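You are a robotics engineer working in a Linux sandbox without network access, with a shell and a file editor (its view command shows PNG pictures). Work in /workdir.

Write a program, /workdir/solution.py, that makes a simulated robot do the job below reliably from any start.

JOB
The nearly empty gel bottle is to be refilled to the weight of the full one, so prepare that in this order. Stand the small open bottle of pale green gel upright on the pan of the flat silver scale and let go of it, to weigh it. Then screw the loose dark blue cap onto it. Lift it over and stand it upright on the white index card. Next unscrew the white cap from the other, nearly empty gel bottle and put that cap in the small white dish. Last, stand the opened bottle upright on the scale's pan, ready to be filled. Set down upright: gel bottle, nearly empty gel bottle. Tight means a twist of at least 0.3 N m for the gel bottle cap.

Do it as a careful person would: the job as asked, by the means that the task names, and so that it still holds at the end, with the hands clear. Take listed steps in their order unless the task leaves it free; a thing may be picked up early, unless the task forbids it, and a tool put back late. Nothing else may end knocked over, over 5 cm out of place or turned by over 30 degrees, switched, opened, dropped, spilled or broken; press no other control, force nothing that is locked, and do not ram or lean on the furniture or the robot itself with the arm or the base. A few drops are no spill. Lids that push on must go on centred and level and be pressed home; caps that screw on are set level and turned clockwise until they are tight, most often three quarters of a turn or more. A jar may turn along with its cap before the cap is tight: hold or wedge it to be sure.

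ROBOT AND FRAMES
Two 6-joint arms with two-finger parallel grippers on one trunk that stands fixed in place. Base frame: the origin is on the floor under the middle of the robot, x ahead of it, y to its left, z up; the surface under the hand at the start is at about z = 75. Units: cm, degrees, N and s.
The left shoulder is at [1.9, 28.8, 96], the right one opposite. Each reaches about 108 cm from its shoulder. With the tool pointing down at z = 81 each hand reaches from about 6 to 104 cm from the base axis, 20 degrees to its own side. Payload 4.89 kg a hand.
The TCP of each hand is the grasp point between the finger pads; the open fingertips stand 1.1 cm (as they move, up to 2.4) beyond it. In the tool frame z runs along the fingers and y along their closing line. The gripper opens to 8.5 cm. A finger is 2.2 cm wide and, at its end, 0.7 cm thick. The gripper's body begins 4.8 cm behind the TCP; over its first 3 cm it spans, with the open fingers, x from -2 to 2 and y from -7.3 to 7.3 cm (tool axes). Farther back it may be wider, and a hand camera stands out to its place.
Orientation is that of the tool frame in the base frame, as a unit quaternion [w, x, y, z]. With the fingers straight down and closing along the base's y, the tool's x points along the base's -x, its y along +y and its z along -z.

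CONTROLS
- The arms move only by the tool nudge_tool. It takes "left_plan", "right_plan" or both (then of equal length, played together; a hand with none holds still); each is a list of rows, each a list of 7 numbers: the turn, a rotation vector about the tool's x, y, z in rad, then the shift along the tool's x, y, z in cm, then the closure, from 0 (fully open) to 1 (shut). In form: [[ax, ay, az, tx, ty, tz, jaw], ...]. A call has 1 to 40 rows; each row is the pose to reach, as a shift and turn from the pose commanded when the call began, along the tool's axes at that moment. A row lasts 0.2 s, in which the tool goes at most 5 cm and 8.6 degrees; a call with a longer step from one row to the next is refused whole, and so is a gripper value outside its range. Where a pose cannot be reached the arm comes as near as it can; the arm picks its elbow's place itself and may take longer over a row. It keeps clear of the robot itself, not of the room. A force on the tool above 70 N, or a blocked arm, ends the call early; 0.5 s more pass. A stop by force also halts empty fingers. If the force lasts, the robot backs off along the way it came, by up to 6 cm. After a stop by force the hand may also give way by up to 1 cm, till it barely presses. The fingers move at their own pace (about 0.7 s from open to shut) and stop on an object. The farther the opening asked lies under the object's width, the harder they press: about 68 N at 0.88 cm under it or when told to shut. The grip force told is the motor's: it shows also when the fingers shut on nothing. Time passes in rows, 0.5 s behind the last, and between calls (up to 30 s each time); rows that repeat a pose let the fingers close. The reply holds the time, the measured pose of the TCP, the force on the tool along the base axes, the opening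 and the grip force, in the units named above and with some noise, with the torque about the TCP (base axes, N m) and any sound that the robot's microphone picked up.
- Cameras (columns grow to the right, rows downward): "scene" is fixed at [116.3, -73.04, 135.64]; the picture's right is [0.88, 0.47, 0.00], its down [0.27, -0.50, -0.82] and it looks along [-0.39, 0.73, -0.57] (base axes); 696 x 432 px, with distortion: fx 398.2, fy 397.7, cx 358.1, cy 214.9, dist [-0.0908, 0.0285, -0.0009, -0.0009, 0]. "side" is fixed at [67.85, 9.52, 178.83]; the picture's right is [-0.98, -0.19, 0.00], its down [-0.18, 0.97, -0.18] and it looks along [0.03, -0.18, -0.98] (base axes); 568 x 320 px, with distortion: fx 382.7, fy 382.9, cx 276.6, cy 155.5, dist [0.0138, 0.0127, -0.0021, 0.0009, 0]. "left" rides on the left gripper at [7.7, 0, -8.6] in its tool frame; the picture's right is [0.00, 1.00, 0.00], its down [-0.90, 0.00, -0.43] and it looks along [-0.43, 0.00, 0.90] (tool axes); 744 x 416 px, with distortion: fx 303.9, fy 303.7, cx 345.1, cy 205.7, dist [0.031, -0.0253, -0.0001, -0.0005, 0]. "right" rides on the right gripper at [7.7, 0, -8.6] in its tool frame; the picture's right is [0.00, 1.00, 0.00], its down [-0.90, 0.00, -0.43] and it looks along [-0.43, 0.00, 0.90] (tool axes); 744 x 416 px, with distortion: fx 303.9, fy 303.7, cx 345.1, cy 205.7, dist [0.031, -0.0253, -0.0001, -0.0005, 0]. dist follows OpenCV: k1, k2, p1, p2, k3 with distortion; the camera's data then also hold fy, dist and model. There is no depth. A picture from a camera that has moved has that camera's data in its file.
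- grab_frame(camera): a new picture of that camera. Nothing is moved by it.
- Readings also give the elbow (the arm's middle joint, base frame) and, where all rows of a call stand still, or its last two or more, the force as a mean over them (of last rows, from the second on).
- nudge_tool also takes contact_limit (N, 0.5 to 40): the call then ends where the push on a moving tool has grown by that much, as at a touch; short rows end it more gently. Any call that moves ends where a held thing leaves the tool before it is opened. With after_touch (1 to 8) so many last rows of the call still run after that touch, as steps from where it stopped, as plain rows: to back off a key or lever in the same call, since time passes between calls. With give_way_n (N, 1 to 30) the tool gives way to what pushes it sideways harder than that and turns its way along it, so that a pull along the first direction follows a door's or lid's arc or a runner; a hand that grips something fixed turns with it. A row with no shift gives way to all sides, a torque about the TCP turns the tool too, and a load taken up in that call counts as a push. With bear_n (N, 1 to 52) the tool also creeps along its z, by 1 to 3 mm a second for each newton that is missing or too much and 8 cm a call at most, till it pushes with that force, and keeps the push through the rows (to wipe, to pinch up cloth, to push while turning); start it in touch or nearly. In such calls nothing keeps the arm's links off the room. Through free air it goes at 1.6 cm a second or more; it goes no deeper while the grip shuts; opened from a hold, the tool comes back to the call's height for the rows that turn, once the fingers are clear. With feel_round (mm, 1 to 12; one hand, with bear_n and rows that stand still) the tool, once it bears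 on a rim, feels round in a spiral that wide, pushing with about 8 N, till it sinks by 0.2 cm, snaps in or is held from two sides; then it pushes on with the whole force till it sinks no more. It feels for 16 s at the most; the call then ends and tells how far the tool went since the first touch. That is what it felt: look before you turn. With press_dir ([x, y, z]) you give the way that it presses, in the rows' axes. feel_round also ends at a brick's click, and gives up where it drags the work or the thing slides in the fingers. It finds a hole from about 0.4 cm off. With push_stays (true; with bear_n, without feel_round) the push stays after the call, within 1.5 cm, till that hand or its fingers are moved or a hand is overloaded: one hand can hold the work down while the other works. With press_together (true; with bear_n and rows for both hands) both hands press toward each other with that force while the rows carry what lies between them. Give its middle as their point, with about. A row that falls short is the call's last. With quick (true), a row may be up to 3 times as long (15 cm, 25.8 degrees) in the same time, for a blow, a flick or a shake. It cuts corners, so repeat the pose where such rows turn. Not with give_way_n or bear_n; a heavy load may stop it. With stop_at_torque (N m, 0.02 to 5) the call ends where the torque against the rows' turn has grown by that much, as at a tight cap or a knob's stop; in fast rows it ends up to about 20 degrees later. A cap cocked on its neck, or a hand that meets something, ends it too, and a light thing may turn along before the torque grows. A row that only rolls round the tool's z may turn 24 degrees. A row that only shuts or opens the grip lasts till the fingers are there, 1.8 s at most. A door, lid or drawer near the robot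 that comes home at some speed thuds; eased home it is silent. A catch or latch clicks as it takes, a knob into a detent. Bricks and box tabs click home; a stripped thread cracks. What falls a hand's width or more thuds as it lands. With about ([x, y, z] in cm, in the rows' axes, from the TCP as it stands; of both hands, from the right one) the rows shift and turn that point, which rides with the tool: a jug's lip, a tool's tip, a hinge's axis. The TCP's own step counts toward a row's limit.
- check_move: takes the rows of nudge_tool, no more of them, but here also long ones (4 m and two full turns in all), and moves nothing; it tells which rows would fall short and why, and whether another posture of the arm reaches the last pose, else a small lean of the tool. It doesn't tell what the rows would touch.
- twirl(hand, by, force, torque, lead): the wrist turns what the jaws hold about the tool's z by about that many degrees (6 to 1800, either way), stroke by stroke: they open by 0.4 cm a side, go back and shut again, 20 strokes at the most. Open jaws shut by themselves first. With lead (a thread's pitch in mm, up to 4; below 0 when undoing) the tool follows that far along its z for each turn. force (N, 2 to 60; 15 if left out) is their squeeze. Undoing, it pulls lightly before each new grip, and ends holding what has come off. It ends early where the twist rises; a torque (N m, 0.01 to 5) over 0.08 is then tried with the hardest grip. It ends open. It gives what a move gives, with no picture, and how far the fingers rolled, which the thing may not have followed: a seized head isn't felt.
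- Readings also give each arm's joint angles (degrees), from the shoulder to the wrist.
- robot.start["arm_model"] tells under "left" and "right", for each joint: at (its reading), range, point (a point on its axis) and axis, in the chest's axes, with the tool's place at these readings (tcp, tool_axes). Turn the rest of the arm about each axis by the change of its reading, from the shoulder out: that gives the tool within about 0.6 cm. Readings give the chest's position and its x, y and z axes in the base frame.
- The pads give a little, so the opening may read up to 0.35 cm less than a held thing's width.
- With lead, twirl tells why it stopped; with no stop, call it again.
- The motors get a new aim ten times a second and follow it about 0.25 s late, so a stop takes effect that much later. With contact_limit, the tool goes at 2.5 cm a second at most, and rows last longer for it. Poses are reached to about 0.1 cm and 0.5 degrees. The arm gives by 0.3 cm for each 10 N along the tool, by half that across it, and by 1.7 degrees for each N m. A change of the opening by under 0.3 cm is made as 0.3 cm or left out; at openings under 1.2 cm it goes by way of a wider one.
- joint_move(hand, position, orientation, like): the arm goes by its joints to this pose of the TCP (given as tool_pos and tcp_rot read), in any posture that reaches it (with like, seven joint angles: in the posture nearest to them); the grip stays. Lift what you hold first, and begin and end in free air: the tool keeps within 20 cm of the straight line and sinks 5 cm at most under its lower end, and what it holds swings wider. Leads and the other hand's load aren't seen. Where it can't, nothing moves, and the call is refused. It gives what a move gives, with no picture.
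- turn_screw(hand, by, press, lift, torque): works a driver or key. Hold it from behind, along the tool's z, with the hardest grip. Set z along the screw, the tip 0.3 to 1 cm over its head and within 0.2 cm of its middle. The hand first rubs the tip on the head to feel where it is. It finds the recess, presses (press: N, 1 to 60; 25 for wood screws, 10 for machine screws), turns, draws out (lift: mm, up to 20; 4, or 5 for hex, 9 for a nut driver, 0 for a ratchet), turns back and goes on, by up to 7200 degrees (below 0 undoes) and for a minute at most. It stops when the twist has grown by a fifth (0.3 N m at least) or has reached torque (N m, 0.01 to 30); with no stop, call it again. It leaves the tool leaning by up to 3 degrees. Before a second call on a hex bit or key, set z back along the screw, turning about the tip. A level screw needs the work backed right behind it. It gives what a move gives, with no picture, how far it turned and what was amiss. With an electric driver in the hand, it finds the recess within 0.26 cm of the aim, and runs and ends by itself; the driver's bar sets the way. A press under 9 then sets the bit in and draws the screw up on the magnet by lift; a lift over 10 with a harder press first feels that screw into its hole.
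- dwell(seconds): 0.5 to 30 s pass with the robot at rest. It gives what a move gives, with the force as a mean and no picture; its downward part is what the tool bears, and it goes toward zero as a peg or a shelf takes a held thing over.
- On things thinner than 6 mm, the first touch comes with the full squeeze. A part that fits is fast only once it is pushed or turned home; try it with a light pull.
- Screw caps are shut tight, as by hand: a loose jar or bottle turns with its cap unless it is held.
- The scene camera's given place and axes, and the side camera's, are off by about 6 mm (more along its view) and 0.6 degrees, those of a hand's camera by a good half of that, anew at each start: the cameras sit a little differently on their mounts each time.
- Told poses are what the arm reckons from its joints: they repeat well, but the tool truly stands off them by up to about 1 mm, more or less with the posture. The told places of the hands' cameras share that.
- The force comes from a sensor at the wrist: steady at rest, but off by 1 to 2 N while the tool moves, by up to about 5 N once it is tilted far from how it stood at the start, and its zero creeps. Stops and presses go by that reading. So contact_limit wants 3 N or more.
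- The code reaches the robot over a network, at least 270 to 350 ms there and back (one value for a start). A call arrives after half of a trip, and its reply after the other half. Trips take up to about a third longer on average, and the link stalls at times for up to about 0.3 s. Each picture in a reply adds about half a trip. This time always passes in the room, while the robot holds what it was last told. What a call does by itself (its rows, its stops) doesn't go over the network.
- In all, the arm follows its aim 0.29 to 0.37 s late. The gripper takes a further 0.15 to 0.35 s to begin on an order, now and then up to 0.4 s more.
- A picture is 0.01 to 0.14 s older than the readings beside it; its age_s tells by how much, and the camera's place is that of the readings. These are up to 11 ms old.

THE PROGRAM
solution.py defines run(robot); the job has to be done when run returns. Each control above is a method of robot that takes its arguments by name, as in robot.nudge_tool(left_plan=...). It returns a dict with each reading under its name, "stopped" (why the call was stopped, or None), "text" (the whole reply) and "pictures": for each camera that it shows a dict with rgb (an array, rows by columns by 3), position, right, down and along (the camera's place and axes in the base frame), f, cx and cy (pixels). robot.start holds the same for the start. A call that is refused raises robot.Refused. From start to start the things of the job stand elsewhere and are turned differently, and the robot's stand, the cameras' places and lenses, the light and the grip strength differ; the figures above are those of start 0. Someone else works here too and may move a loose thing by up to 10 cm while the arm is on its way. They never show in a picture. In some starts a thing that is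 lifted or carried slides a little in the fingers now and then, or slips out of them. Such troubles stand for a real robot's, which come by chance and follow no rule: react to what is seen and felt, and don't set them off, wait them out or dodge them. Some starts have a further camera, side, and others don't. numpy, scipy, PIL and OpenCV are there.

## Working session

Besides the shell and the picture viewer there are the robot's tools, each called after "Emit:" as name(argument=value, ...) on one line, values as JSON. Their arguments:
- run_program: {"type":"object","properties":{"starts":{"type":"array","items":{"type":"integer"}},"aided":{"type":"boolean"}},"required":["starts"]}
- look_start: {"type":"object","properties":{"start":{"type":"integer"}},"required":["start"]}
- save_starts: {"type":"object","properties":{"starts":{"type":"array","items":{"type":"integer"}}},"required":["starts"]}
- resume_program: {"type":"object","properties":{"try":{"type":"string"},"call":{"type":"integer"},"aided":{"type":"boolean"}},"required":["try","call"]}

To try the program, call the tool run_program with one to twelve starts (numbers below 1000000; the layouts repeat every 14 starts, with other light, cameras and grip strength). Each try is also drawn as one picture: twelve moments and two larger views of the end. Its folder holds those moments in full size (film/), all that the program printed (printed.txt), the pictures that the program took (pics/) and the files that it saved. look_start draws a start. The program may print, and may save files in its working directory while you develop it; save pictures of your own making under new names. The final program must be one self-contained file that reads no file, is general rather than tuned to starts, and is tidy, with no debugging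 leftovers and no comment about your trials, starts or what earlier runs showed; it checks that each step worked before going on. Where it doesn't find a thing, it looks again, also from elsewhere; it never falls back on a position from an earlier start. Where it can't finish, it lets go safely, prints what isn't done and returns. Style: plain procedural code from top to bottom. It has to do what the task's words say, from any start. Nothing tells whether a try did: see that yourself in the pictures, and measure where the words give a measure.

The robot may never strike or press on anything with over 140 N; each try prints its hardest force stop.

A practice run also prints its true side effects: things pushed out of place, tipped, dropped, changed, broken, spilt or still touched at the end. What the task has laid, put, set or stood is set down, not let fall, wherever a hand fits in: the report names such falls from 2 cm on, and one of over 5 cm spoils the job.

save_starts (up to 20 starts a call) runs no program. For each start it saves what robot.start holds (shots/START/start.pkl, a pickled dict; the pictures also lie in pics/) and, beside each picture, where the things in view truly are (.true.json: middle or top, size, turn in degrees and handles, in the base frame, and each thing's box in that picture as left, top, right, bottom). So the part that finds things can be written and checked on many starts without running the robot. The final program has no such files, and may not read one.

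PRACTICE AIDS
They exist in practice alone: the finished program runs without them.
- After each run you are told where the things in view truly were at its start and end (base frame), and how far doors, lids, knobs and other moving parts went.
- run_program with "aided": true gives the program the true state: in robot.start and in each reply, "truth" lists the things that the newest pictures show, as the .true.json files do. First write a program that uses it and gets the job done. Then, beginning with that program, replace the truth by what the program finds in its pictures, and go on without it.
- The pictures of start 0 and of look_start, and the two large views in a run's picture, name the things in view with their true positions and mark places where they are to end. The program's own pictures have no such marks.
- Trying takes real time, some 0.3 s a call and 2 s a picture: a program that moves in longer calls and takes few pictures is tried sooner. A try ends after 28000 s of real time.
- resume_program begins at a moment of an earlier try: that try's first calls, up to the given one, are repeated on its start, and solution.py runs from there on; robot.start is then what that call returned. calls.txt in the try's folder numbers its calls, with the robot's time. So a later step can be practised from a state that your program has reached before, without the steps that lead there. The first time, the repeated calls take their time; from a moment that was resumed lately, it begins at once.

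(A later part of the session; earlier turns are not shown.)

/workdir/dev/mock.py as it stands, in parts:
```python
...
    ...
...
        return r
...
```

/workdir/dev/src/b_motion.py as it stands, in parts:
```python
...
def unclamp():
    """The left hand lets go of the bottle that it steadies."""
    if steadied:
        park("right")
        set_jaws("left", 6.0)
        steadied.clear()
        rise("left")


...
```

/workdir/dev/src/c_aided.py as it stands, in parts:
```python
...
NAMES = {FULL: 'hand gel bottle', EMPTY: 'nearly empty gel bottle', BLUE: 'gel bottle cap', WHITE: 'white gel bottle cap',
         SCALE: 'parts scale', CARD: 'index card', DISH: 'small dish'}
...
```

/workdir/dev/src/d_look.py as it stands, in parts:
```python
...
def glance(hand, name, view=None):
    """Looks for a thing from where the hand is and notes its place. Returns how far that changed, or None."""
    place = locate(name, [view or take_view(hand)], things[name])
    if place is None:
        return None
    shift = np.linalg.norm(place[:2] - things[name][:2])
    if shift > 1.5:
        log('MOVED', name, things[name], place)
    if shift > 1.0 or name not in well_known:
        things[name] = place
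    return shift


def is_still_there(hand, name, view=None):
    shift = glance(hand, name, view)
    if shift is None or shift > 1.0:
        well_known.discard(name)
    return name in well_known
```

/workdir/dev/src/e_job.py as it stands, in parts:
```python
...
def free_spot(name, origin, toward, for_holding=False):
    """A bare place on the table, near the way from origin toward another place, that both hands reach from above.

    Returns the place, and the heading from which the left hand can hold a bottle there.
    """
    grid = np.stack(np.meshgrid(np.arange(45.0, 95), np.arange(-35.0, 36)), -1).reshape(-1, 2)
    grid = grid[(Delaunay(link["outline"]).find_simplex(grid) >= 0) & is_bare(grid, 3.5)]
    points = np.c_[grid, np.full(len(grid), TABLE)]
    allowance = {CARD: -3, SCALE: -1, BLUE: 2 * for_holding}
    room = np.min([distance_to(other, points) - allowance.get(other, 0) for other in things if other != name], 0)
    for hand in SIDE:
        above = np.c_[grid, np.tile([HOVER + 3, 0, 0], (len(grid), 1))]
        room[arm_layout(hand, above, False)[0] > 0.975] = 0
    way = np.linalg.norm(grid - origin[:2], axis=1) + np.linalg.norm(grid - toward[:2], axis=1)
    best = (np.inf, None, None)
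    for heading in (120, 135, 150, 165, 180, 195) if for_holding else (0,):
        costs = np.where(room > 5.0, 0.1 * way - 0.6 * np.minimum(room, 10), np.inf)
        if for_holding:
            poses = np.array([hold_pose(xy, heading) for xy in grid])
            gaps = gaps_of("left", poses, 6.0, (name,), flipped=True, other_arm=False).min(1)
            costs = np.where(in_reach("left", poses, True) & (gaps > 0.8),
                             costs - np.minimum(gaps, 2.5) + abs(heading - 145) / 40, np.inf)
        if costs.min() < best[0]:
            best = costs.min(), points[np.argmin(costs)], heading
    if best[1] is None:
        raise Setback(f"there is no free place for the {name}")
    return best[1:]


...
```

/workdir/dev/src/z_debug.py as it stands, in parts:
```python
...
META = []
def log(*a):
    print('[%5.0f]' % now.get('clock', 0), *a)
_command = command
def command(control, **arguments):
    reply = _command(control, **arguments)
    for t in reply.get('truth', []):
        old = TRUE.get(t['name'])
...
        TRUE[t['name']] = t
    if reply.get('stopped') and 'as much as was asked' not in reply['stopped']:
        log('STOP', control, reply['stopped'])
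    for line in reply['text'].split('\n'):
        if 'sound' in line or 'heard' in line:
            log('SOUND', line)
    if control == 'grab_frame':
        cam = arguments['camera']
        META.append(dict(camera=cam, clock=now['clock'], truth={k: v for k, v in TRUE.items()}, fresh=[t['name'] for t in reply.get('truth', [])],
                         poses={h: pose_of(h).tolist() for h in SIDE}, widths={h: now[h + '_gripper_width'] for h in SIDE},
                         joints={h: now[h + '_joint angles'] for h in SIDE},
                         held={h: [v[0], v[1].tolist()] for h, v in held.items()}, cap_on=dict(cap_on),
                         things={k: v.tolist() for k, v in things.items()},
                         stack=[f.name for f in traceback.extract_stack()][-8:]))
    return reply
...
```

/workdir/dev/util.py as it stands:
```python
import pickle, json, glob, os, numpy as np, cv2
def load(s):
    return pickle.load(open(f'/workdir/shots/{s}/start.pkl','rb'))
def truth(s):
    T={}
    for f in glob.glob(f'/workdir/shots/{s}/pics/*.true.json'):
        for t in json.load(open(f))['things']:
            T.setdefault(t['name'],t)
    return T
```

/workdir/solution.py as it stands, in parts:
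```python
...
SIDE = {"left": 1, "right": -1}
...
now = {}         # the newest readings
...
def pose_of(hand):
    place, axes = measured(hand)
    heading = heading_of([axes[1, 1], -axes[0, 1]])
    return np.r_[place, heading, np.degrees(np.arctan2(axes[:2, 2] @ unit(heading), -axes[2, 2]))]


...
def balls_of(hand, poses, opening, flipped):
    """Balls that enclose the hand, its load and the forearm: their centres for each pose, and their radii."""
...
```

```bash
    return poses[np.argmin(np.abs(arm_layout("right", poses, False)[1] + 45))]


def clamp(bottle):
    """Stands a bottle where there is room, centres it lengthwise with the right hand and holds it with the left."""
    if bottle in steadied:
        return
    spot, heading = free_spot(bottle, things[bottle], things[SCALE], for_holding=True)
    log('spot', spot, heading)
    if carry(bottle, spot, heading) is None:
        raise Setback(f"the {bottle} is out of reach")
    call_up("right")
    if abs(wrap(things[bottle][2] - heading, 180)) > 30:
        raise Setback(f"the {bottle} could not be turned for holding it")
    things[bottle][2] = heading
    pose = top_pose(bottle, tip_height_for(bottle), 90)
    lower_onto("right", bottle, pose, 6.4)
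    log('pinch', set_jaws("right", 3.0))
    if not 3.3 < now["right_gripper_width"] < 4.1:
        raise Setback(f"the fingers missed the {bottle}")
    set_jaws("right", 6.4)
    rise("right")
    park("right")
    flip_left_wrist(True)
    lower_onto("left", bottle, hold_pose(things[bottle], heading), 6.0)
    if not 2.2 < set_jaws("left", 1.6) < 3.2:
        raise Setback(f"the left hand did not close on the {bottle}")
    steadied.append(bottle)
    log('holder', now['left_gripper_width'], now['left_grasp_force'], now['left_wrist_force'])


def plan_crosswise_pick(name):
    """Two poses at right angles in which the right hand can close on a cap."""
    poses = grip_poses(things[name][[0, 1, 3]], tip_height_for(name), np.arange(0, 360, 7.5), 0)
    costs = costs_of("right", poses, approach_opening(name), (name,))
    return cheapest(np.stack([poses, np.roll(poses, 12, 0)], 1), costs + np.roll(costs, 12))


def fetch_blue_cap():
    """Takes the cap in the very middle of the fingers: a crosswise pinch centres it along their width."""
    if BLUE not in well_known:
        inspect("right", BLUE)
    poses = plan_crosswise_pick(BLUE)
    if poses is None:
        raise Setback(f"there is no room round the {BLUE}")
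    first, second = sorted(poses, key=lambda pose: abs(wrap(pose[3] - pose_of("right")[3])))
    lower_onto("right", BLUE, first, approach_opening(BLUE))
    if not 2.15 < set_jaws("right", 2.0) < 2.5:
        raise Setback(f"the fingers missed the {BLUE}")
    set_jaws("right", approach_opening(BLUE))
    travel("right", raised(first, first[2] + 3.5))
    travel("right", raised(second, second[2] + 3.5))
    creep("right", second)
    settle("right", second)
    take_hold("right", BLUE, things[BLUE][[0, 1, 3]])
    glide("right", raised(second, second[2] + 1.5))


def is_round_the_neck():
    """Moves the held cap to both sides: only a cap that sits over the neck is pushed back from both."""
    pose = raised(pose_of("right"), pose_of("right")[2] + 0.2)
    across = np.r_[unit(pose[3] + 90), 0]
    pushes = []
    for shift in (0.3, -0.3, 0):
        play("right", np.array([pose + np.r_[shift * across, 0, 0]] * 3))
        pushes.append(np.array(now["right_wrist_force"]) @ across)
    log('wiggle', np.round(pushes, 1))
    return pushes[1] - pushes[0] > 3.0


def seat_cap(bottle):
    """Lowers the held cap over the neck, feeling round for it if it lands on the rim."""
    x, y, yaw, z = things[bottle]
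    pose = top_pose(bottle, CAP_SEATED + tip_height_for(BLUE))
    above = raised(pose, pose[2] + 2.2)
    travel("right", raised(above, above[2] + 1.5))
    for shift in ((0, 0), (0, 0), (0.2, 0), (-0.2, 0), (0, 0.2), (0, -0.2)):
        start = above + np.r_[shift, 0, 0, 0]
        glide("right", start)
        settle("right", start)
        creep("right", raised(start, pose[2] - 0.7), limit=4.0, step=0.2)
        log('cap foot', foot_of_load("right") - [x, y, z])
        if foot_of_load("right")[2] - z > CAP_SEATED + 0.35:
            command("nudge_tool", right_plan=[[0, 0, 0, 0, 0, 0, closure["right"]]] * 5, bear_n=8, feel_round=6)
            check_load("right")
            log('felt', foot_of_load("right") - [x, y, z], now['stopped'])
        if is_round_the_neck():
            creep("right", raised(pose_of("right"), pose[2] - 0.7), limit=4.0, step=0.1)
            return
        glide("right", raised(pose_of("right"), above[2]))
    raise Setback("the cap does not go over the neck")


def twirl(by, force, torque):
    """Turns the cap between the right fingers. Returns how far they rolled and why they stopped."""
    reply = command("twirl", hand="right", by=by, force=force, torque=torque, lead=3 * float(np.sign(by)))
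    closure["right"] = 1 - now["right_gripper_width"] / FULL_OPENING
    log('twirl', by, now['right_tool_pos'], now['right_gripper_width'], {k: v for k, v in reply.items() if k in ('stopped', 'fingers rolled', 'strokes')})
    return reply["fingers rolled"], reply["stopped"] or ""


def reach_for_cap(bottle):
    pose = top_pose(bottle, CAP_TIGHT + tip_height_for(WHITE))
    travel("right", raised(pose, HOVER + 1), 4.2)
    if creep("right", pose):
        raise Setback(f"the fingers met something on their way down to the cap of the {bottle}")
    settle("right", pose)


def take_cap_off(bottle):
    """Undoes the cap between the right fingers and lifts it from the neck."""
    if "come off" not in twirl(-1100, 30, 2.5)[1]:
        raise Setback(f"the cap did not come off the {bottle}")
    pose = pose_of("right")
    take_hold("right", cap_on[bottle], pose[:3] - [0, 0, FINGER_TIP + tip_height_for(WHITE)])
    del cap_on[bottle]
    glide("right", raised(pose, pose[2] + 3.5))


# ---------------------------------------------------------------- the job

def find_things():
    survey([SCALE, CARD, DISH, BLUE, EMPTY, FULL])
    link["outline"] = np.array([place[:2] for place in things.values()])


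def weigh_full_bottle():
    put_onto(FULL, SCALE)
    command("dwell", seconds=1.5)


def screw_on_blue_cap():
    if FULL not in cap_on and plan_crosswise_pick(BLUE) is None:
        carry(BLUE, free_spot(BLUE, things[BLUE], things[BLUE])[0])
    clamp(FULL)
    if FULL in cap_on:
        reach_for_cap(FULL)
        take_cap_off(FULL)
    else:
        fetch_blue_cap()
    seat_cap(FULL)
    cap_on[FULL] = held.pop("right")[0]
    set_jaws("right", 3.3)
    turned, why = twirl(1000, 15, 0.5)
    if "twist" not in why or turned < 300:
        raise Setback("the cap did not screw down")
    rise("right")


def unscrew_white_cap():
    clamp(EMPTY)
    reach_for_cap(EMPTY)
    take_cap_off(EMPTY)


def put_white_cap_in_dish():
    if "right" in held:
        pose = pose_of("right")
        put = plan_put("right", WHITE, pose, middle_of(DISH), onto=DISH)
        if put is None:
            put_aside("right", things[DISH])
        else:
            deliver("right", pose, put, 0.0, DISH)
    put_onto(WHITE, DISH)


def clear_the_hands():
    unclamp()
    for hand in SIDE:
        park(hand)


def back_off():
    """After a setback: sets loads down, frees the fingers and takes nothing as known."""
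    for hand in SIDE:
        if hand in held:
            put_aside(hand, pose_of(hand))
        elif pose_of(hand)[2] < HOVER - 0.5 and not (hand == "left" and steadied):
            set_jaws(hand, max(now[hand + "_gripper_width"], 5.2))
            rise(hand)
    well_known.intersection_update(steadied)


def attempt(step, tries):
    for _ in range(tries):
        try:
            step()
            return True
        except Setback as setback:
            print(f"Setback: {setback}.")
            if step is not back_off:
                attempt(back_off, 3)
    return False


def run(robot):
    now.update(robot.start)
    link["robot"] = robot
    for hand in SIDE:
        link[hand] = np.add(robot.start["chest position"], robot.start["arm_model"][hand]["point"][0])
        closure[hand] = 0.0
    cap_on[EMPTY] = WHITE
    steps = [("find the things", find_things),
             ("weigh the full bottle", weigh_full_bottle),
             ("screw the blue cap onto it", screw_on_blue_cap),
             ("stand it on the card", lambda: put_onto(FULL, CARD)),
             ("unscrew the white cap", unscrew_white_cap),
             ("put the white cap in the dish", put_white_cap_in_dish),
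             ("stand the opened bottle on the scale", lambda: put_onto(EMPTY, SCALE))]
    while steps and attempt(steps[0][1], 6):
        log('DONE', steps[0][0])
        steps.pop(0)
    attempt(clear_the_hands, 3)
    print("Not done: " + "; ".join(words for words, _ in steps) + "." if steps else "The job is done.")
E
python3 - <<'E'
p='/workdir/dev/src/z_debug.py'; s=open(p).read()
s=s.replace("""        if old and 'centre' in t and t['name'] in ('parts scale', 'index card', 'small dish') and np.linalg.norm(np.subtract(old['centre'], t['centre'])) > 0.5:
            log('TRUTH CHANGED', t['name'], old['centre'], t['centre'])
""","""        mine = {v: k for k, v in globals().get('NAMES', {}).items()}.get(t['name'])
        if control == 'grab_frame' and 'centre' in t and old and np.linalg.norm(np.subtract(old['centre'], t['centre'])) > 0.5:
            if mine in things and np.linalg.norm(things[mine][:2] - t['centre'][:2]) > 1.0 or mine is None and 'top' not in t['name'] and 'button' not in t['name']:
                log('TRUTH CHANGED', t['name'], old['centre'], t['centre'], t.get('tilt'), 'hands', pose_of('left'), pose_of('right'))
        for h in held:
            if control == 'grab_frame' and held[h][0] == mine:
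                log('load', mine, 'off', np.r_[t['centre'][:2], t['foot_top_z'][0]] - foot_of_load(h), 'tilt', t.get('tilt'))
""")
open(p,'w').write(s)
E
cat > dev/mock.py <<'E'
"""Kinematic stand-in for the robot: checks the planning without real time."""
import sys, types, copy, numpy as np, io, contextlib
sys.path.insert(0, '/workdir/dev')
from util import load, truth
from scipy.spatial.transform import Rotation as R
SRC = ''.join(open(f'/workdir/dev/src/{n}.py').read() for n in ('a_head', 'b_motion', 'c_aided', 'd_look', 'e_job'))
class Robot:
    class Refused(Exception): pass
    def __init__(s, start, S, seed, trouble):
        s.S = S; s.rng = np.random.default_rng(seed); s.start = {k: v for k, v in load(start).items() if k != 'pictures'}
        T = truth(start); s.obj = {}
        for k, n in S.NAMES.items():
            t = T[n]; s.obj[k] = np.array([*t['centre'][:2], t['yaw'] + (90 if k == S.SCALE else 0), t['foot_top_z'][0]], float)
        s.washer = T.get('large steel washer')
        s.on = {S.WHITE: S.EMPTY}; s.clock = 0; s.calls = 0; s.pics = 0; s.notes = []; s.grip = {}; s.high = 0
        s.p = {h: np.array(s.start[h + '_tool_pos'], float) for h in S.SIDE}
        s.R = {h: R.from_quat(np.roll(s.start[h + '_tcp_rot'], -1)).as_matrix() for h in S.SIDE}
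        s.w = {h: 8.5 for h in S.SIDE}; s.f = {h: 0 for h in S.SIDE}; s.flip = False; s.force = np.zeros(3)
        s.move = (s.rng.choice([S.FULL, S.EMPTY, S.BLUE, S.CARD, S.DISH]), s.rng.uniform(12, 28)) if trouble else None
        s.start['truth'] = s.truth()
    def truth(s):
        S = s.S
        out = [dict(name=S.NAMES[k], centre=[o[0], o[1], o[3] + 1], yaw=o[2] - (90 if k == S.SCALE else 0), tilt=0, foot_top_z=[o[3], o[3] + 2]) for k, o in s.obj.items()]
        return out + ([s.washer] if s.washer else [])
    def reply(s, stopped=None, **more):
        s.calls += 1; s.clock += 1.0; r = dict(clock=s.clock, stopped=stopped, text='', truth=s.truth(), **more)
        for h in s.S.SIDE:
            r.update({h + '_tool_pos': s.p[h].tolist(), h + '_tcp_rot': np.roll(R.from_matrix(s.R[h]).as_quat(), 1).tolist(), h + '_gripper_width': s.w[h], h + '_grasp_force': s.f[h],
                      h + '_joint angles': [0, 0, 0, 0, 0, -50 if h == 'left' and s.flip else 90, 0], h + '_wrist_force': s.force.tolist()})
        return r
    def pose(s, h):
        a = s.R[h]; hd = s.S.heading_of([a[1, 1], -a[0, 1]])
        return np.r_[s.p[h], hd, np.degrees(np.arctan2(a[:2, 2] @ s.S.unit(hd), -a[2, 2]))]
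    def surface(s, k):
        S = s.S; o = s.obj[k]; z = 75
        for n, top in ((S.SCALE, 76.8), (S.CARD, 75.15), (S.DISH, 75.7)):
            d = o[:2] - s.obj[n][:2]
            if abs(d @ S.unit(s.obj[n][2])) < S.SIZE[n][0] and abs(d @ S.unit(s.obj[n][2] + 90)) < S.SIZE[n][1]: z = max(z, top)
        if k in (S.BLUE, S.WHITE):
            for b in (S.FULL, S.EMPTY):
                d = np.linalg.norm(o[:2] - s.obj[b][:2])
                if d < 2: z = s.obj[b][3] + (8.0 if d < 0.12 else 8.9)
        return z
    def jaws(s, h, opening):
        S = s.S
        if h in s.grip:
            if opening > s.w[h]:
                k = s.grip.pop(h)[0]; fall = s.obj[k][3] - s.surface(k)
                if fall > 0.3 and k not in s.on: s.notes.append(f'fall {k} {fall:.1f}')
                if k not in s.on:
                    s.obj[k][3] = s.surface(k)
                    if s.obj[k][3] > 80: s.on[k] = S.FULL
            else: return
        best = None
        for k in (S.BLUE, S.WHITE, S.FULL, S.EMPTY):
            o = s.obj[k]; top = 7.2 if k in (S.FULL, S.EMPTY) else 2.0
            c = s.R[h].T @ (np.r_[o[:2], np.clip(s.p[h][2] - 1.4, o[3], o[3] + top)] - s.p[h])
            w = 2.3
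            if top > 3:
                a = np.radians(o[2] - s.pose(h)[3]); w = 2 * np.hypot(1.9 * np.sin(a), 1.25 * np.cos(a))
            if abs(c[0]) < 1.3 and abs(c[1]) < s.w[h] / 2 and -1.5 < c[2] < 2.3 and opening < w <= s.w[h] + 0.01 and (best is None or w > best[1]): best = k, w, c
        if best:
            k, w, c = best; s.obj[k][:2] -= (s.R[h][:, 1] * c[1])[:2]; s.w[h] = w; s.f[h] = 50
            s.grip[h] = (k, s.R[h].T @ (s.obj[k][[0, 1, 3]] - s.p[h]), s.obj[k][2] - s.pose(h)[3])
        else: s.w[h] = opening; s.f[h] = 0
    def check(s, h):
        S = s.S; pose = s.pose(h)[None]; fl = h == 'left' and s.flip
        st, roll, _ = S.arm_layout(h, pose, fl)
        if st[0] > 1.0 or abs(roll[0]) > 176: s.notes.append(f'reach {h} {pose[0].round()}')
        keep = dict(S.things); S.things.clear(); S.things.update({k: o for k, o in s.obj.items() if k not in s.on and k not in [g[0] for hh, g in s.grip.items() if hh == h]})
        c, r = S.balls_of(h, pose, s.w[h], fl)
        for k, o in S.things.items():
            if k != S.CARD and np.linalg.norm(o[:2] - pose[0, :2]) > (2.6 if k != S.SCALE else 8):
                g = (S.distance_to(k, c) - r).min()
                if g < -0.1: s.notes.append(f'hit {h} {k}')
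        S.things.clear(); S.things.update(keep)
        if (c[0, :, 2] - r).min() < 75 - 0.2: s.notes.append(f'table {h} {pose[0].round()}')
        o = 'left' if h == 'right' else 'right'
        c2, r2 = S.balls_of(o, s.pose(o)[None], s.w[o], o == 'left' and s.flip)
        if (np.linalg.norm(c[0, :, None] - c2[0], axis=-1) - r[:, None] - r2).min() < -0.3: s.notes.append('arms')
        if s.move and np.linalg.norm(s.obj[s.move[0]][[0, 1, 3]] - s.p[h]) < s.move[1]:
            k = s.move[0]; s.move = None; pts = np.array([o[:2] for o in s.obj.values()])
            for _ in range(200):
                new = s.obj[k][:2] + s.rng.uniform(3, 10) * S.unit(s.rng.uniform(0, 360))
                keep = dict(S.things); S.things.clear(); S.things.update(s.obj)
                ok = all(S.distance_to(n, np.r_[new, 75]) > S.SIZE[k][0] + 2 for n in s.obj if n != k and n not in s.on) and pts[:, 0].min() - 2 < new[0] < pts[:, 0].max() + 2
                S.things.clear(); S.things.update(keep)
                if ok: s.obj[k][:2] = new; s.notes.append(f'(moved {k})'); break
    def sync(s):
        for h, (k, foot, yaw) in s.grip.items():
            if k not in s.on: s.obj[k][[0, 1, 3]] = s.p[h] + s.R[h] @ foot; s.obj[k][2] = s.pose(h)[3] + yaw
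        for k, b in s.on.items(): s.obj[k] = s.obj[b] + [0, 0, 0, 7.6]
    def nudge_tool(s, left_plan=None, right_plan=None, contact_limit=None, bear_n=None, feel_round=None, **k):
        h = 'left' if left_plan else 'right'; rows = np.array(left_plan or right_plan); p0, R0 = s.p[h].copy(), s.R[h].copy(); S = s.S
        if len(rows) > 40: raise s.Refused('rows')
        full = np.r_[np.zeros((1, 7)), rows]; d = np.diff(full, axis=0)
        if np.linalg.norm(d[:, 3:6], axis=1).max() > 5 or np.degrees(np.linalg.norm(d[:, :3], axis=1).max()) > 8.6 or not (0 <= rows[:, 6].min() and rows[:, 6].max() <= 1): raise s.Refused('step')
        if feel_round:
            o = s.obj[s.grip[h][0]]; b = s.obj[S.FULL]; s.p[h] += np.r_[b[:2] - o[:2], b[3] + 8 - o[3]]; s.sync(); s.clock += 8; return s.reply('felt')
        s.jaws(h, 8.5 * (1 - rows[0, 6])); s.force = np.zeros(3)
        for row in rows:
            s.p[h] = p0 + R0 @ row[3:6]; s.R[h] = R0 @ R.from_rotvec(row[:3]).as_matrix(); s.clock += 0.2; s.sync(); s.check(h)
            if h in s.grip and s.grip[h][0] not in s.on:
                k = s.grip[h][0]; under = s.surface(k) - s.obj[k][3]
                if -under > 4: s.high += 0.2
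                if under > 0.02 and contact_limit:
                    s.p[h][2] += under; s.sync(); return s.reply('the push rose as much as was asked')
                if k == S.BLUE and 0.3 < under < 1 and not contact_limit: s.force = -20 * np.r_[s.obj[k][:2] - s.obj[S.FULL][:2], 0]
                elif under > 0.3: s.notes.append(f'press {k}')
        return s.reply()
    def grab_frame(s, camera):
        s.pics += 1; r = s.reply(pictures={camera: {}}); s.clock -= 0.5; return r
    def dwell(s, seconds):
        s.clock += seconds; return s.reply()
    def joint_move(s, hand, position, orientation, like):
        s.p[hand] = np.array(position); s.R[hand] = R.from_quat(np.roll(orientation, -1)).as_matrix(); s.flip = like[5] < 0; s.clock += 3; return s.reply()
    def twirl(s, hand, by, force, torque, lead):
        s.clock += 45; pose = s.pose(hand); R0 = s.R[hand]
        for a in range(0, 360, 15):
            s.R[hand] = R0 @ R.from_euler('z', a, degrees=True).as_matrix(); n = len(s.notes); s.check(hand); s.notes[n:] = ['twirl ' + x for x in s.notes[n:] if 'reach' not in x]
        s.R[hand] = R0
        if by > 0: return s.reply('the twist at the wrist rose', **{'fingers rolled': 500.0})
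        k = min(s.on, key=lambda k: np.linalg.norm(s.obj[k][:2] - pose[:2])); del s.on[k]; s.obj[k][3] += 0.6; s.p[hand][2] += 0.6; s.jaws(hand, 1.9)
        return s.reply('it has come off its thread and is still held', **{'fingers rolled': -570.0})
def trial(start, seed=0, trouble=False, verbose=False):
    S = types.ModuleType('S'); exec(compile(SRC, 'sol', 'exec'), S.__dict__)
    S.RNG = np.random.default_rng(seed); S.BIAS = {h: S.RNG.normal(0, 0.2, 3) for h in S.SIDE}
    r = Robot(start, S, seed, trouble); np.set_printoptions(precision=1, suppress=True, linewidth=200)
    if r.washer: S.TRUE['large steel washer'] = r.washer
    S.log = lambda *a: print('[%4.0f]' % r.clock, *a)
    buf = io.StringIO()
    with contextlib.redirect_stdout(sys.stdout if verbose else buf): S.run(r)
    lines = buf.getvalue().split('\n'); o = r.obj
    d = [np.linalg.norm(o[a][:2] - o[b][:2] - (1.8 * S.unit(o[b][2]) if b == S.SCALE else 0)) for a, b in ((S.FULL, S.CARD), (S.WHITE, S.DISH), (S.EMPTY, S.SCALE))]
    print(start, seed, f't={r.clock:.0f} calls={r.calls} pics={r.pics} high={r.high:.0f} carries={sum(" carry " in l for l in lines)}', np.round(d, 1), list(dict.fromkeys(r.notes))[:6], [l for l in lines if l.startswith(('Setback', 'Not done'))][:4], flush=True)
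if __name__ == '__main__':
    if sys.argv[1] == 'all':
        from multiprocessing import Pool
        seeds = range(int(sys.argv[2]), int(sys.argv[3]))
        with Pool(2) as p: p.starmap(trial, [(st, 100 * sd + st, sd > 0) for sd in seeds for st in range(14)], chunksize=1)
    else: trial(int(sys.argv[1]), int(sys.argv[2]), int(sys.argv[2]) >= 100, True)
E
export OMP_NUM_THREADS=1 OPENBLAS_NUM_THREADS=1; time python3 dev/mock.py 2 2
```

```text
[  13] DONE find the things
[  26] carry full bottle scale left [ 57.8  -2.1  81.6 295.    0. ] [ 59.5  25.   83.4 355.    0. ]
[  46] set down full bottle [59.5 25.  76.8] surface 76.8
[  57] DONE weigh the full bottle
[  57] spot [59.  6. 75.] 150
[  57] carry full bottle None left [ 59.3  25.   83.4 357.2   0. ] [ 59.    6.   81.6 330.    0. ]
[  73] set down full bottle [59.  6. 75.] surface 75.0
[  93] pinch 3.7849582128581662
[ 119] holder 2.5227150704979575 50 [0.0, 0.0, 0.0]
[ 161] cap foot [0. 0. 8.]
[ 166] wiggle [-6.  6.  0.]
[ 215] twirl 1000 [59.0, 6.000000000000001, 85.89999999999999] 3.3 {'stopped': 'the twist at the wrist rose', 'fingers rolled': 500.0}
[ 217] DONE screw the blue cap onto it
[ 241] carry full bottle card right [ 59.    6.   81.6 330.    0. ] [ 62.9 -43.8  81.8 345.    0. ]
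[ 265] set down full bottle [ 62.9 -43.8  75.2] surface 75.15
[ 273] DONE stand it on the card
[ 273] spot [63. -1. 75.] 150
[ 277] carry nearly empty bottle None right [ 66.6 -16.7  81.6  99.5   0. ] [ 63.   -1.   81.6 -30.    0. ]
Setback: the nearly empty bottle is not where it was.
[ 284] spot [63. -3. 75.] 150
[ 286] carry nearly empty bottle None right [ 65.7 -16.5  81.6  98.3   0. ] [ 63.   -3.   81.6 -30.    0. ]
[ 305] set down nearly empty bottle [63. -3. 75.] surface 75.0
Setback: the nearly empty bottle is not where it was.
[ 313] spot [61.  6. 75.] 150
[ 316] carry nearly empty bottle None right [ 62.5  -2.1  81.6 -33.4   0. ] [ 61.    6.   81.6 -30.    0. ]
Setback: the nearly empty bottle is not where it was.
[ 321] spot [62.  4. 75.] 150
[ 324] carry nearly empty bottle None right [ 63.1  -2.7  81.6 -28.1   0. ] [ 62.    4.   81.6 -30.    0. ]
[ 338] set down nearly empty bottle [62.  4. 75.] surface 75.0
[ 353] pinch 3.799973443977218
[ 379] holder 2.500040364687722 50 [0.0, 0.0, 0.0]
[ 436] twirl -1100 [62.0, 4.0, 86.1] 2.3 {'stopped': 'it has come off its thread and is still held', 'fingers rolled': -570.0}
[ 440] DONE unscrew the white cap
[ 449] set down white cap [75.  5. 75.] surface 75.0
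[ 479] carry white cap dish left [ 74.7   5.1  78.1 337.5  15. ] [ 90.5   6.2  78.8 345.   15. ]
[ 507] set down white cap [90.9  6.1 75.7] surface 75.7
[ 516] DONE put the white cap in the dish
[ 520] carry nearly empty bottle scale left [ 62.    4.   81.6 330.    0. ] [ 59.5  24.9  83.4 352.5   0. ]
[ 539] set down nearly empty bottle [59.5 24.9 76.8] surface 76.8
[ 547] DONE stand the opened bottle on the scale
The job is done.
2 2 t=550 calls=188 pics=40 high=11 carries=0 [0.6 0.8 0.2] ['table left [ 59.   6.  81. -30.   0.]', 'table right [ 63.  -3.  81. -30.   0.]', 'table right [ 62.   4.  81. -30.   0.]', 'table right [75.  5. 78. 30.  0.]'] []
real	0m10.616s
user	0m9.246s
sys	0m0.547s
```

```bash
cd /workdir; export OMP_NUM_THREADS=1 OPENBLAS_NUM_THREADS=1
sed -i 's/if (c\[0, :, 2\] - r).min() < 75 - 0.2/if (c[0, :20, 2] - r[:20]).min() < 75 - 0.2/; s/lines = buf.getvalue().split/lines = buf.getvalue().replace("] carry", "]  carry").split/; s/sum(" carry " in l for l in lines)/sum("carry" in l for l in lines)/' dev/mock.py
sed -i 's/if shift > 1.0 or name not in well_known/if shift > 1.5 or name not in well_known/; s/if shift is None or shift > 1.0/if shift is None or shift > 1.5/' dev/src/d_look.py
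time python3 dev/mock.py all 0 2 2>&1 | cut -c1-420
```

```text
1 1 t=506 calls=166 pics=32 high=16 carries=6 [0.3 0.4 0.1] [] []
0 0 t=503 calls=163 pics=32 high=12 carries=6 [0.2 0.1 0.1] ['arms', 'twirl arms'] []
2 2 t=508 calls=165 pics=32 high=10 carries=6 [0.6 0.6 0.1] [] []
3 3 t=479 calls=156 pics=30 high=15 carries=5 [0.1 0.2 0.7] [] []
5 5 t=487 calls=164 pics=32 high=17 carries=6 [0.4 0.2 0.2] [] []
6 6 t=519 calls=172 pics=35 high=18 carries=6 [0.2 0.1 0.4] [] ['Setback: the dish is not where it was.']
9 9 t=490 calls=162 pics=32 high=16 carries=6 [0.3 0.2 0.3] [] []
10 10 t=508 calls=166 pics=32 high=16 carries=6 [0.1 0.1 0.3] [] []
12 12 t=466 calls=154 pics=30 high=7 carries=5 [0.4 0.2 0.3] [] []
13 13 t=505 calls=167 pics=32 high=11 carries=6 [0.3 0.2 0.8] [] []
0 100 t=507 calls=164 pics=32 high=12 carries=6 [0.2 0.3 0.3] ['(moved card)'] []
1 101 t=506 calls=168 pics=33 high=16 carries=6 [0.1 0.1 0.5] ['(moved nearly empty bottle)'] []
2 102 t=506 calls=167 pics=33 high=13 carries=6 [0.2 0.2 0.5] ['(moved blue cap)'] []
3 103 t=484 calls=162 pics=33 high=15 carries=5 [0.4 0.4 0.5] ['(moved blue cap)'] ['Setback: the blue cap is not where it was.']
5 105 t=505 calls=168 pics=33 high=16 carries=6 [0.1 0.3 0.3] ['(moved nearly empty bottle)'] []
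6 106 t=537 calls=178 pics=36 high=16 carries=6 [0.2 0.2 0.2] ['(moved blue cap)'] ['Setback: the fingers missed the blue cap.']
10 110 t=516 calls=168 pics=33 high=16 carries=6 [0.3 0.2 0.1] ['(moved blue cap)'] []
9 109 t=608 calls=205 pics=39 high=15 carries=8 [0.2 0.2 0.3] ['(moved blue cap)'] ['Setback: there is no room round the blue cap.']
12 112 t=475 calls=156 pics=31 high=9 carries=5 [0.2 0.2 0.4] ['(moved full bottle)'] []
13 113 t=530 calls=179 pics=36 high=11 carries=7 [0.5 0.6 0.4] ['(moved nearly empty bottle)', 'hit left nearly empty bottle'] ['Setback: the fingers did not close on the nearly empty bottle.']
multiprocessing.pool.RemoteTraceback: 
"""
Traceback (most recent call last):
  File "/workdir/dev/mock.py", line 128, in trial
    r = Robot(start, S, seed, trouble); np.set_printoptions(precision=1, suppress=True, linewidth=200)
  File "/workdir/dev/mock.py", line 13, in __init__
    t = T[n]; s.obj[k] = np.array([*t['centre'][:2], t['yaw'] + (90 if k == S.SCALE else 0), t['foot_top_z'][0]], float)
        ~^^^
KeyError: 'gel bottle cap'
"""

The above exception was the direct cause of the following exception:

Traceback (most recent call last):
  File "/workdir/dev/mock.py", line 140, in <module>
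    with Pool(2) as p: p.starmap(trial, [(st, 100 * sd + st, sd > 0) for sd in seeds for st in range(14)], chunksize=1)
                       ~~~~~~~~~^^^^^^^^^^^^^^^^^^^^^^^^^^^^^^^^^^^^^^^^^^^^^^^^^^^^^^^^^^^^^^^^^^^^^^^^^^^^^^^^^^^^^^^
KeyError: 'gel bottle cap'
real	1m12.381s
user	2m17.702s
sys	0m1.671s
```

```bash
cd /workdir; python3 - <<'E'
import sys; sys.path.insert(0,'dev')
from util import *
N=['hand gel bottle','nearly empty gel bottle','gel bottle cap','white gel bottle cap','parts scale','index card','small dish','large steel washer']
for s in range(20):
    T=truth(s)
    print(s,' '.join('%22s'%(str([round(x) for x in T[n]['centre'][:2]]+[round(T[n]['yaw'])]) if n in T else None) for n in N))
E
```

```text
0           [67, -20, 8]            [56, 1, 70]         [82, -11, -90]            [56, 1, 70]          [70, 16, -90]        [76, -40, -148]           [104, 4, 71]                   None
1          [74, 7, -138]          [58, -2, 108]         [82, -16, -90]          [58, -2, 108]          [70, 24, -90]          [76, -5, -31]          [94, -4, 144]                   None
2          [58, -2, 124]         [66, -17, 100]         [77, -11, -90]         [66, -17, 100]          [58, 25, -90]        [62, -44, -154]            [90, 6, 69]          [81, 20, -90]
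3           [71, 7, -97]            [57, 13, 6]         [82, -11, -90]            [57, 13, 6]          [70, 31, -90]        [66, -16, -138]          [82, 3, -101]                   None
4         [77, -39, 175]        [74, -26, -157]                   None        [74, -26, -157]          [70, 10, -90]          [64, -48, 36]          [101, -1, 73]                   None
5          [64, 14, -44]         [51, -3, -165]         [77, -11, -90]         [51, -3, -165]          [65, 32, -90]          [69, -4, 101]            [93, 3, 98]                   None
6        [62, -14, -177]          [58, -7, -80]         [82, -16, -90]          [58, -7, -80]          [75, 20, -90]         [74, -30, 158]         [88, -4, -142]                   None
7          [75, -18, -9]          [82, -11, 92]                   None          [82, -11, 92]          [70, 25, -90]          [65, -6, -30]          [102, 5, 161]                   None
8         [63, -12, -41]           [73, -6, 26]                   None           [73, -6, 26]          [82, 25, -90]        [80, -32, -169]          [96, 7, -131]                   None
9         [72, -18, -84]           [63, 3, 154]         [77, -11, -90]           [63, 3, 154]          [65, 20, -90]         [74, -27, -44]         [100, 13, -28]                   None
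10            [64, 0, 19]            [70, 2, 32]         [87, -16, -90]            [70, 2, 32]          [75, 26, -90]        [74, -28, -156]          [91, -7, -74]                   None
11           [73, 2, 154]           [55, 0, 162]                   None           [55, 0, 162]          [59, 15, -90]        [55, -26, -110]            [96, 6, -6]          [82, 10, -90]
12          [72, -9, 113]        [68, -27, -168]         [77, -21, -90]        [68, -27, -168]          [69, 15, -90]         [56, -24, 112]         [90, -11, -94]                   None
13           [71, -7, 19]          [54, 11, 136]         [77, -16, -90]          [54, 11, 136]          [73, 20, -90]          [66, -48, 48]          [96, -8, 118]                   None
14           [67, -20, 8]            [56, 1, 70]         [82, -11, -90]            [56, 1, 70]          [70, 16, -90]        [76, -40, -148]           [104, 4, 71]                   None
15          [74, 7, -138]          [58, -2, 108]                   None          [58, -2, 108]          [70, 24, -90]          [76, -5, -31]          [94, -4, 144]                   None
16          [58, -2, 124]         [66, -17, 100]         [77, -11, -90]         [66, -17, 100]          [58, 25, -90]        [62, -44, -154]            [90, 6, 69]                   None
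17           [71, 7, -97]            [57, 13, 6]                   None            [57, 13, 6]          [70, 31, -90]        [66, -16, -138]          [82, 3, -101]                   None
18         [77, -39, 175]        [74, -26, -157]                   None        [74, -26, -157]          [70, 10, -90]          [64, -48, 36]          [101, -1, 73]                   None
19          [64, 14, -44]         [51, -3, -165]         [77, -11, -90]         [51, -3, -165]          [65, 32, -90]          [69, -4, 101]            [93, 3, 98]          [88, 27, -90]
```

```bash
cd /workdir; export OMP_NUM_THREADS=1 OPENBLAS_NUM_THREADS=1
python3 - <<'E'
p='dev/mock.py'; s=open(p).read()
s=s.replace("        for k, n in S.NAMES.items():\n","        T.setdefault('gel bottle cap', dict(centre={4: (87, -21), 7: (87, -11), 8: (87, -16)}.get(start, (77, -11)), yaw=0, foot_top_z=[75]))\n        for k, n in S.NAMES.items():\n")
open(p,'w').write(s)
E
time python3 dev/mock.py all 0 5 2>&1 | cut -c1-420 | grep -v "\[\] \[\]\|)'\] \[\]"
```

```text
0 0 t=503 calls=163 pics=32 high=12 carries=6 [0.2 0.1 0.1] ['arms', 'twirl arms'] []
6 6 t=519 calls=172 pics=35 high=18 carries=6 [0.2 0.1 0.4] [] ['Setback: the dish is not where it was.']
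3 103 t=484 calls=162 pics=33 high=15 carries=5 [0.4 0.4 0.5] ['(moved blue cap)'] ['Setback: the blue cap is not where it was.']
7 107 t=490 calls=152 pics=26 high=9 carries=6 [ 0.3 38.6 28. ] ['(moved full bottle)', 'fall white cap 3.7'] ['Setback: there is no way to put the white cap down.', 'Setback: there is no way to put the white cap down.', 'Setback: there is no way to put the white cap down.', 'Setback: there is no way to put the white cap down.']
6 106 t=537 calls=178 pics=36 high=16 carries=6 [0.2 0.2 0.2] ['(moved blue cap)'] ['Setback: the fingers missed the blue cap.']
9 109 t=608 calls=205 pics=39 high=15 carries=8 [0.2 0.2 0.3] ['(moved blue cap)'] ['Setback: there is no room round the blue cap.']
11 111 t=489 calls=168 pics=35 high=15 carries=6 [0.2 0.2 0.1] ['(moved blue cap)'] ['Setback: the blue cap is not where it was.']
13 113 t=530 calls=179 pics=36 high=11 carries=7 [0.5 0.6 0.4] ['(moved nearly empty bottle)', 'hit left nearly empty bottle'] ['Setback: the fingers did not close on the nearly empty bottle.']
3 203 t=486 calls=158 pics=31 high=15 carries=5 [0.4 0.4 0.1] ['(moved nearly empty bottle)', 'hit left nearly empty bottle'] []
5 205 t=507 calls=172 pics=35 high=16 carries=6 [0.2 0.4 0.5] ['(moved blue cap)'] ['Setback: the blue cap is not where it was.']
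10 210 t=504 calls=167 pics=33 high=10 carries=6 [0.1 0.3 0.2] ['(moved nearly empty bottle)', 'hit right nearly empty bottle'] []
0 300 t=509 calls=165 pics=33 high=12 carries=6 [0.1 0.2 0.1] ['(moved full bottle)', 'arms', 'twirl arms'] []
2 302 t=514 calls=167 pics=33 high=9 carries=6 [0.2 0.2 0.2] ['(moved dish)', 'hit right dish'] []
7 307 t=482 calls=150 pics=25 high=9 carries=6 [ 0.2 34.1 27. ] ['(moved dish)', 'fall white cap 3.7'] ['Setback: there is no way to put the white cap down.', 'Setback: there is no way to put the white cap down.', 'Setback: there is no way to put the white cap down.', 'Setback: there is no way to put the white cap down.']
9 309 t=607 calls=205 pics=39 high=16 carries=8 [0.6 0.3 0.3] ['(moved blue cap)'] ['Setback: there is no room round the blue cap.']
5 405 t=507 calls=172 pics=35 high=16 carries=7 [0.2 0.4 0.5] ['(moved nearly empty bottle)'] ['Setback: the nearly empty bottle is not where it was.']
7 407 t=544 calls=179 pics=35 high=18 carries=8 [0.3 0.  0.1] ['(moved full bottle)'] ['Setback: the full bottle is not where it was.']
8 408 t=510 calls=166 pics=33 high=16 carries=6 [0.2 0.6 0.5] ['(moved nearly empty bottle)', 'hit right nearly empty bottle'] []
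12 412 t=503 calls=170 pics=35 high=9 carries=6 [0.5 0.3 0.4] ['(moved dish)'] ['Setback: the dish is not where it was.']
real	4m18.423s
user	8m12.548s
sys	0m4.768s
```

```bash
cd /workdir; export OMP_NUM_THREADS=1 OPENBLAS_NUM_THREADS=1
python3 dev/mock.py 0 0 | grep -i "spot\|carry"; python3 dev/mock.py 7 107 | grep -i "spot\|carry"; for s in 1 3 4 5 6 8 9 10 11 12 13; do python3 dev/mock.py $s $s | grep -i "spot" | tr '\n' ' '; echo; done
```

```text
[  21] carry full bottle scale right [ 66.6 -20.4  81.6   9.3   0. ] [71.9 16.3 83.4 31.8  0. ]
[  55] spot [72. -3. 75.] 195
[  55] carry full bottle None left [71.8 16.2 83.4 35.2  0. ] [72.  -3.  81.6 15.   0. ]
[ 247] carry full bottle card right [ 72.   -3.   81.6 375.    0. ] [ 76.1 -39.7  81.8 352.5   0. ]
[ 277] spot [58. -2. 75.] 150
[ 281] carry nearly empty bottle None right [56.2  1.3 81.6 80.9  0. ] [ 58.   -2.   81.6 -30.    0. ]
[ 439] carry white cap dish left [70.6 -2.8 78.1 60.  40. ] [103.5   4.2  78.8 -15.   40. ]
[ 472] carry nearly empty bottle scale left [ 58.   -2.   81.6 330.    0. ] [ 71.8  16.3  83.4 345.    0. ]
[  22] carry full bottle None right [ 74.8 -24.6  81.6 -18.    0. ] [72.   6.  81.6 27.   0. ]
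[  57] carry full bottle scale left [72.   6.  81.6 27.   0. ] [71.6 24.6 83.4 -3.   0. ]
[  95] carry blue cap None right [ 86.6 -11.2  77.9   9.3   0. ] [82.   1.  77.9 16.8  0. ]
[ 117] spot [69.  6. 75.] 150
[ 117] carry full bottle None left [71.  24.2 83.4  3.1  0. ] [ 69.    6.   81.6 -30.    0. ]
[ 314] carry full bottle card right [ 69.    6.   81.6 330.    0. ] [ 65.1  -6.3  81.8 375.    0. ]
[ 340] spot [79. -2. 75.] 150
[ 344] carry nearly empty bottle None right [ 81.9 -11.3  81.6  96.7   0. ] [ 79.   -2.   81.6 -30.    0. ]
[  55] spot [67.  6. 75.] 150 [ 274] spot [60.  3. 75.] 150 
[  59] spot [73. 13. 75.] 150 [ 279] spot [58. 13. 75.] 150 
[  58] spot [71. -9. 75.] 150 [ 275] spot [ 72. -10.  75.] 150 
[  54] spot [61. 14. 75.] 150 [ 271] spot [53.  3. 75.] 150 
[  58] spot [71.  2. 75.] 150 [ 278] spot [61. -1. 75.] 150 
[  60] spot [79.  7. 75.] 150 [ 284] spot [76.  2. 75.] 150 
[  56] spot [80.  2. 75.] 150 [ 273] spot [63.  2. 75.] 150 
[  58] spot [68. 10. 75.] 150 [ 281] spot [71.  5. 75.] 150 
[  51] spot [80.  3. 75.] 120 [ 266] spot [56. -3. 75.] 150 
[  52] spot [70. -3. 75.] 150 [ 272] spot [ 68. -16.  75.] 150 
[  56] spot [73.  2. 75.] 180 [ 270] spot [56.  4. 75.] 150 
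```

```bash
cd /workdir; export OMP_NUM_THREADS=1 OPENBLAS_NUM_THREADS=1
python3 - <<'E'
p='dev/src/e_job.py'; s=open(p).read()
s=s.replace("""    for hand in SIDE:
        above = np.c_[grid""","""    if steadied:
        centres, radii = balls_of("left", pose_of("left")[None], 2.5, True)
        room = np.minimum(room, (np.linalg.norm(grid[:, None] - centres[0, :, :2], axis=-1) - radii).min(1))
    for hand in SIDE:
        above = np.c_[grid""")
s=s.replace("(120, 135, 150, 165, 180, 195)","(120, 135, 150, 165, 180)")
open(p,'w').write(s)
E
time python3 dev/mock.py all 0 2 2>&1 | cut -c1-420 | grep -v "\[\] \[\]\|)'\] \[\]"; python3 dev/mock.py 0 0 | grep -i "spot"; cat dev/src/{a_head,b_motion,c_aided,d_look,e_job,z_debug}.py > solution.py
```

```text
6 6 t=519 calls=172 pics=35 high=18 carries=6 [0.2 0.1 0.4] [] ['Setback: the dish is not where it was.']
3 103 t=484 calls=162 pics=33 high=15 carries=5 [0.4 0.4 0.5] ['(moved blue cap)'] ['Setback: the blue cap is not where it was.']
6 106 t=537 calls=178 pics=36 high=16 carries=6 [0.2 0.2 0.2] ['(moved blue cap)'] ['Setback: the fingers missed the blue cap.']
9 109 t=606 calls=204 pics=39 high=16 carries=8 [0.2 0.2 0.3] ['(moved blue cap)'] ['Setback: there is no room round the blue cap.']
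11 111 t=489 calls=168 pics=35 high=15 carries=6 [0.2 0.2 0.1] ['(moved blue cap)'] ['Setback: the blue cap is not where it was.']
13 113 t=530 calls=179 pics=36 high=11 carries=7 [0.5 0.6 0.4] ['(moved nearly empty bottle)', 'hit left nearly empty bottle'] ['Setback: the fingers did not close on the nearly empty bottle.']
[  55] spot [70. -6. 75.] 120
[ 283] spot [58. -2. 75.] 150
real	1m39.233s
user	3m6.993s
sys	0m2.018s
```

```bash
cd /workdir; python3 - <<'E'
p='dev/src/z_debug.py'; s=open(p).read()
s=s.replace("""def log(*a):
    print('[%5.0f]' % now.get('clock', 0), *a)
""","""LOG, CALLS = open('log.txt', 'w'), open('replies.txt', 'w')
N = [0]
def log(*a):
    print('[%3d %4.0f]' % (N[0], now.get('clock', 0)), *a, file=LOG, flush=True)
_print = print
def print(*a, **k):
    _print(*a, **k)
    if 'file' not in k:
        log(*a)
""")
s=s.replace("""    reply = _command(control, **arguments)
""","""    reply = _command(control, **arguments)
    N[0] += 1
    hand = 'left' if 'left_plan' in arguments or arguments.get('hand') == 'left' or arguments.get('camera') == 'left' else 'right'
    print(N[0], control, '%.1f' % now['clock'], '>'.join(f.name for f in traceback.extract_stack()[-5:-1]), hand, pose_of(hand), 'w', now[hand + '_gripper_width'], 'g', now[hand + '_grasp_force'],
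          'F', now[hand + '_wrist_force'], 'T', now[hand + '_wrist_torque'], reply.get('stopped') or '', file=CALLS, flush=True)
""")
open(p,'w').write(s)
E
cat dev/src/{a_head,b_motion,c_aided,d_look,e_job,z_debug}.py > solution.py; python3 -c "import ast;ast.parse(open('solution.py').read())"
```

```text
(no output)
```

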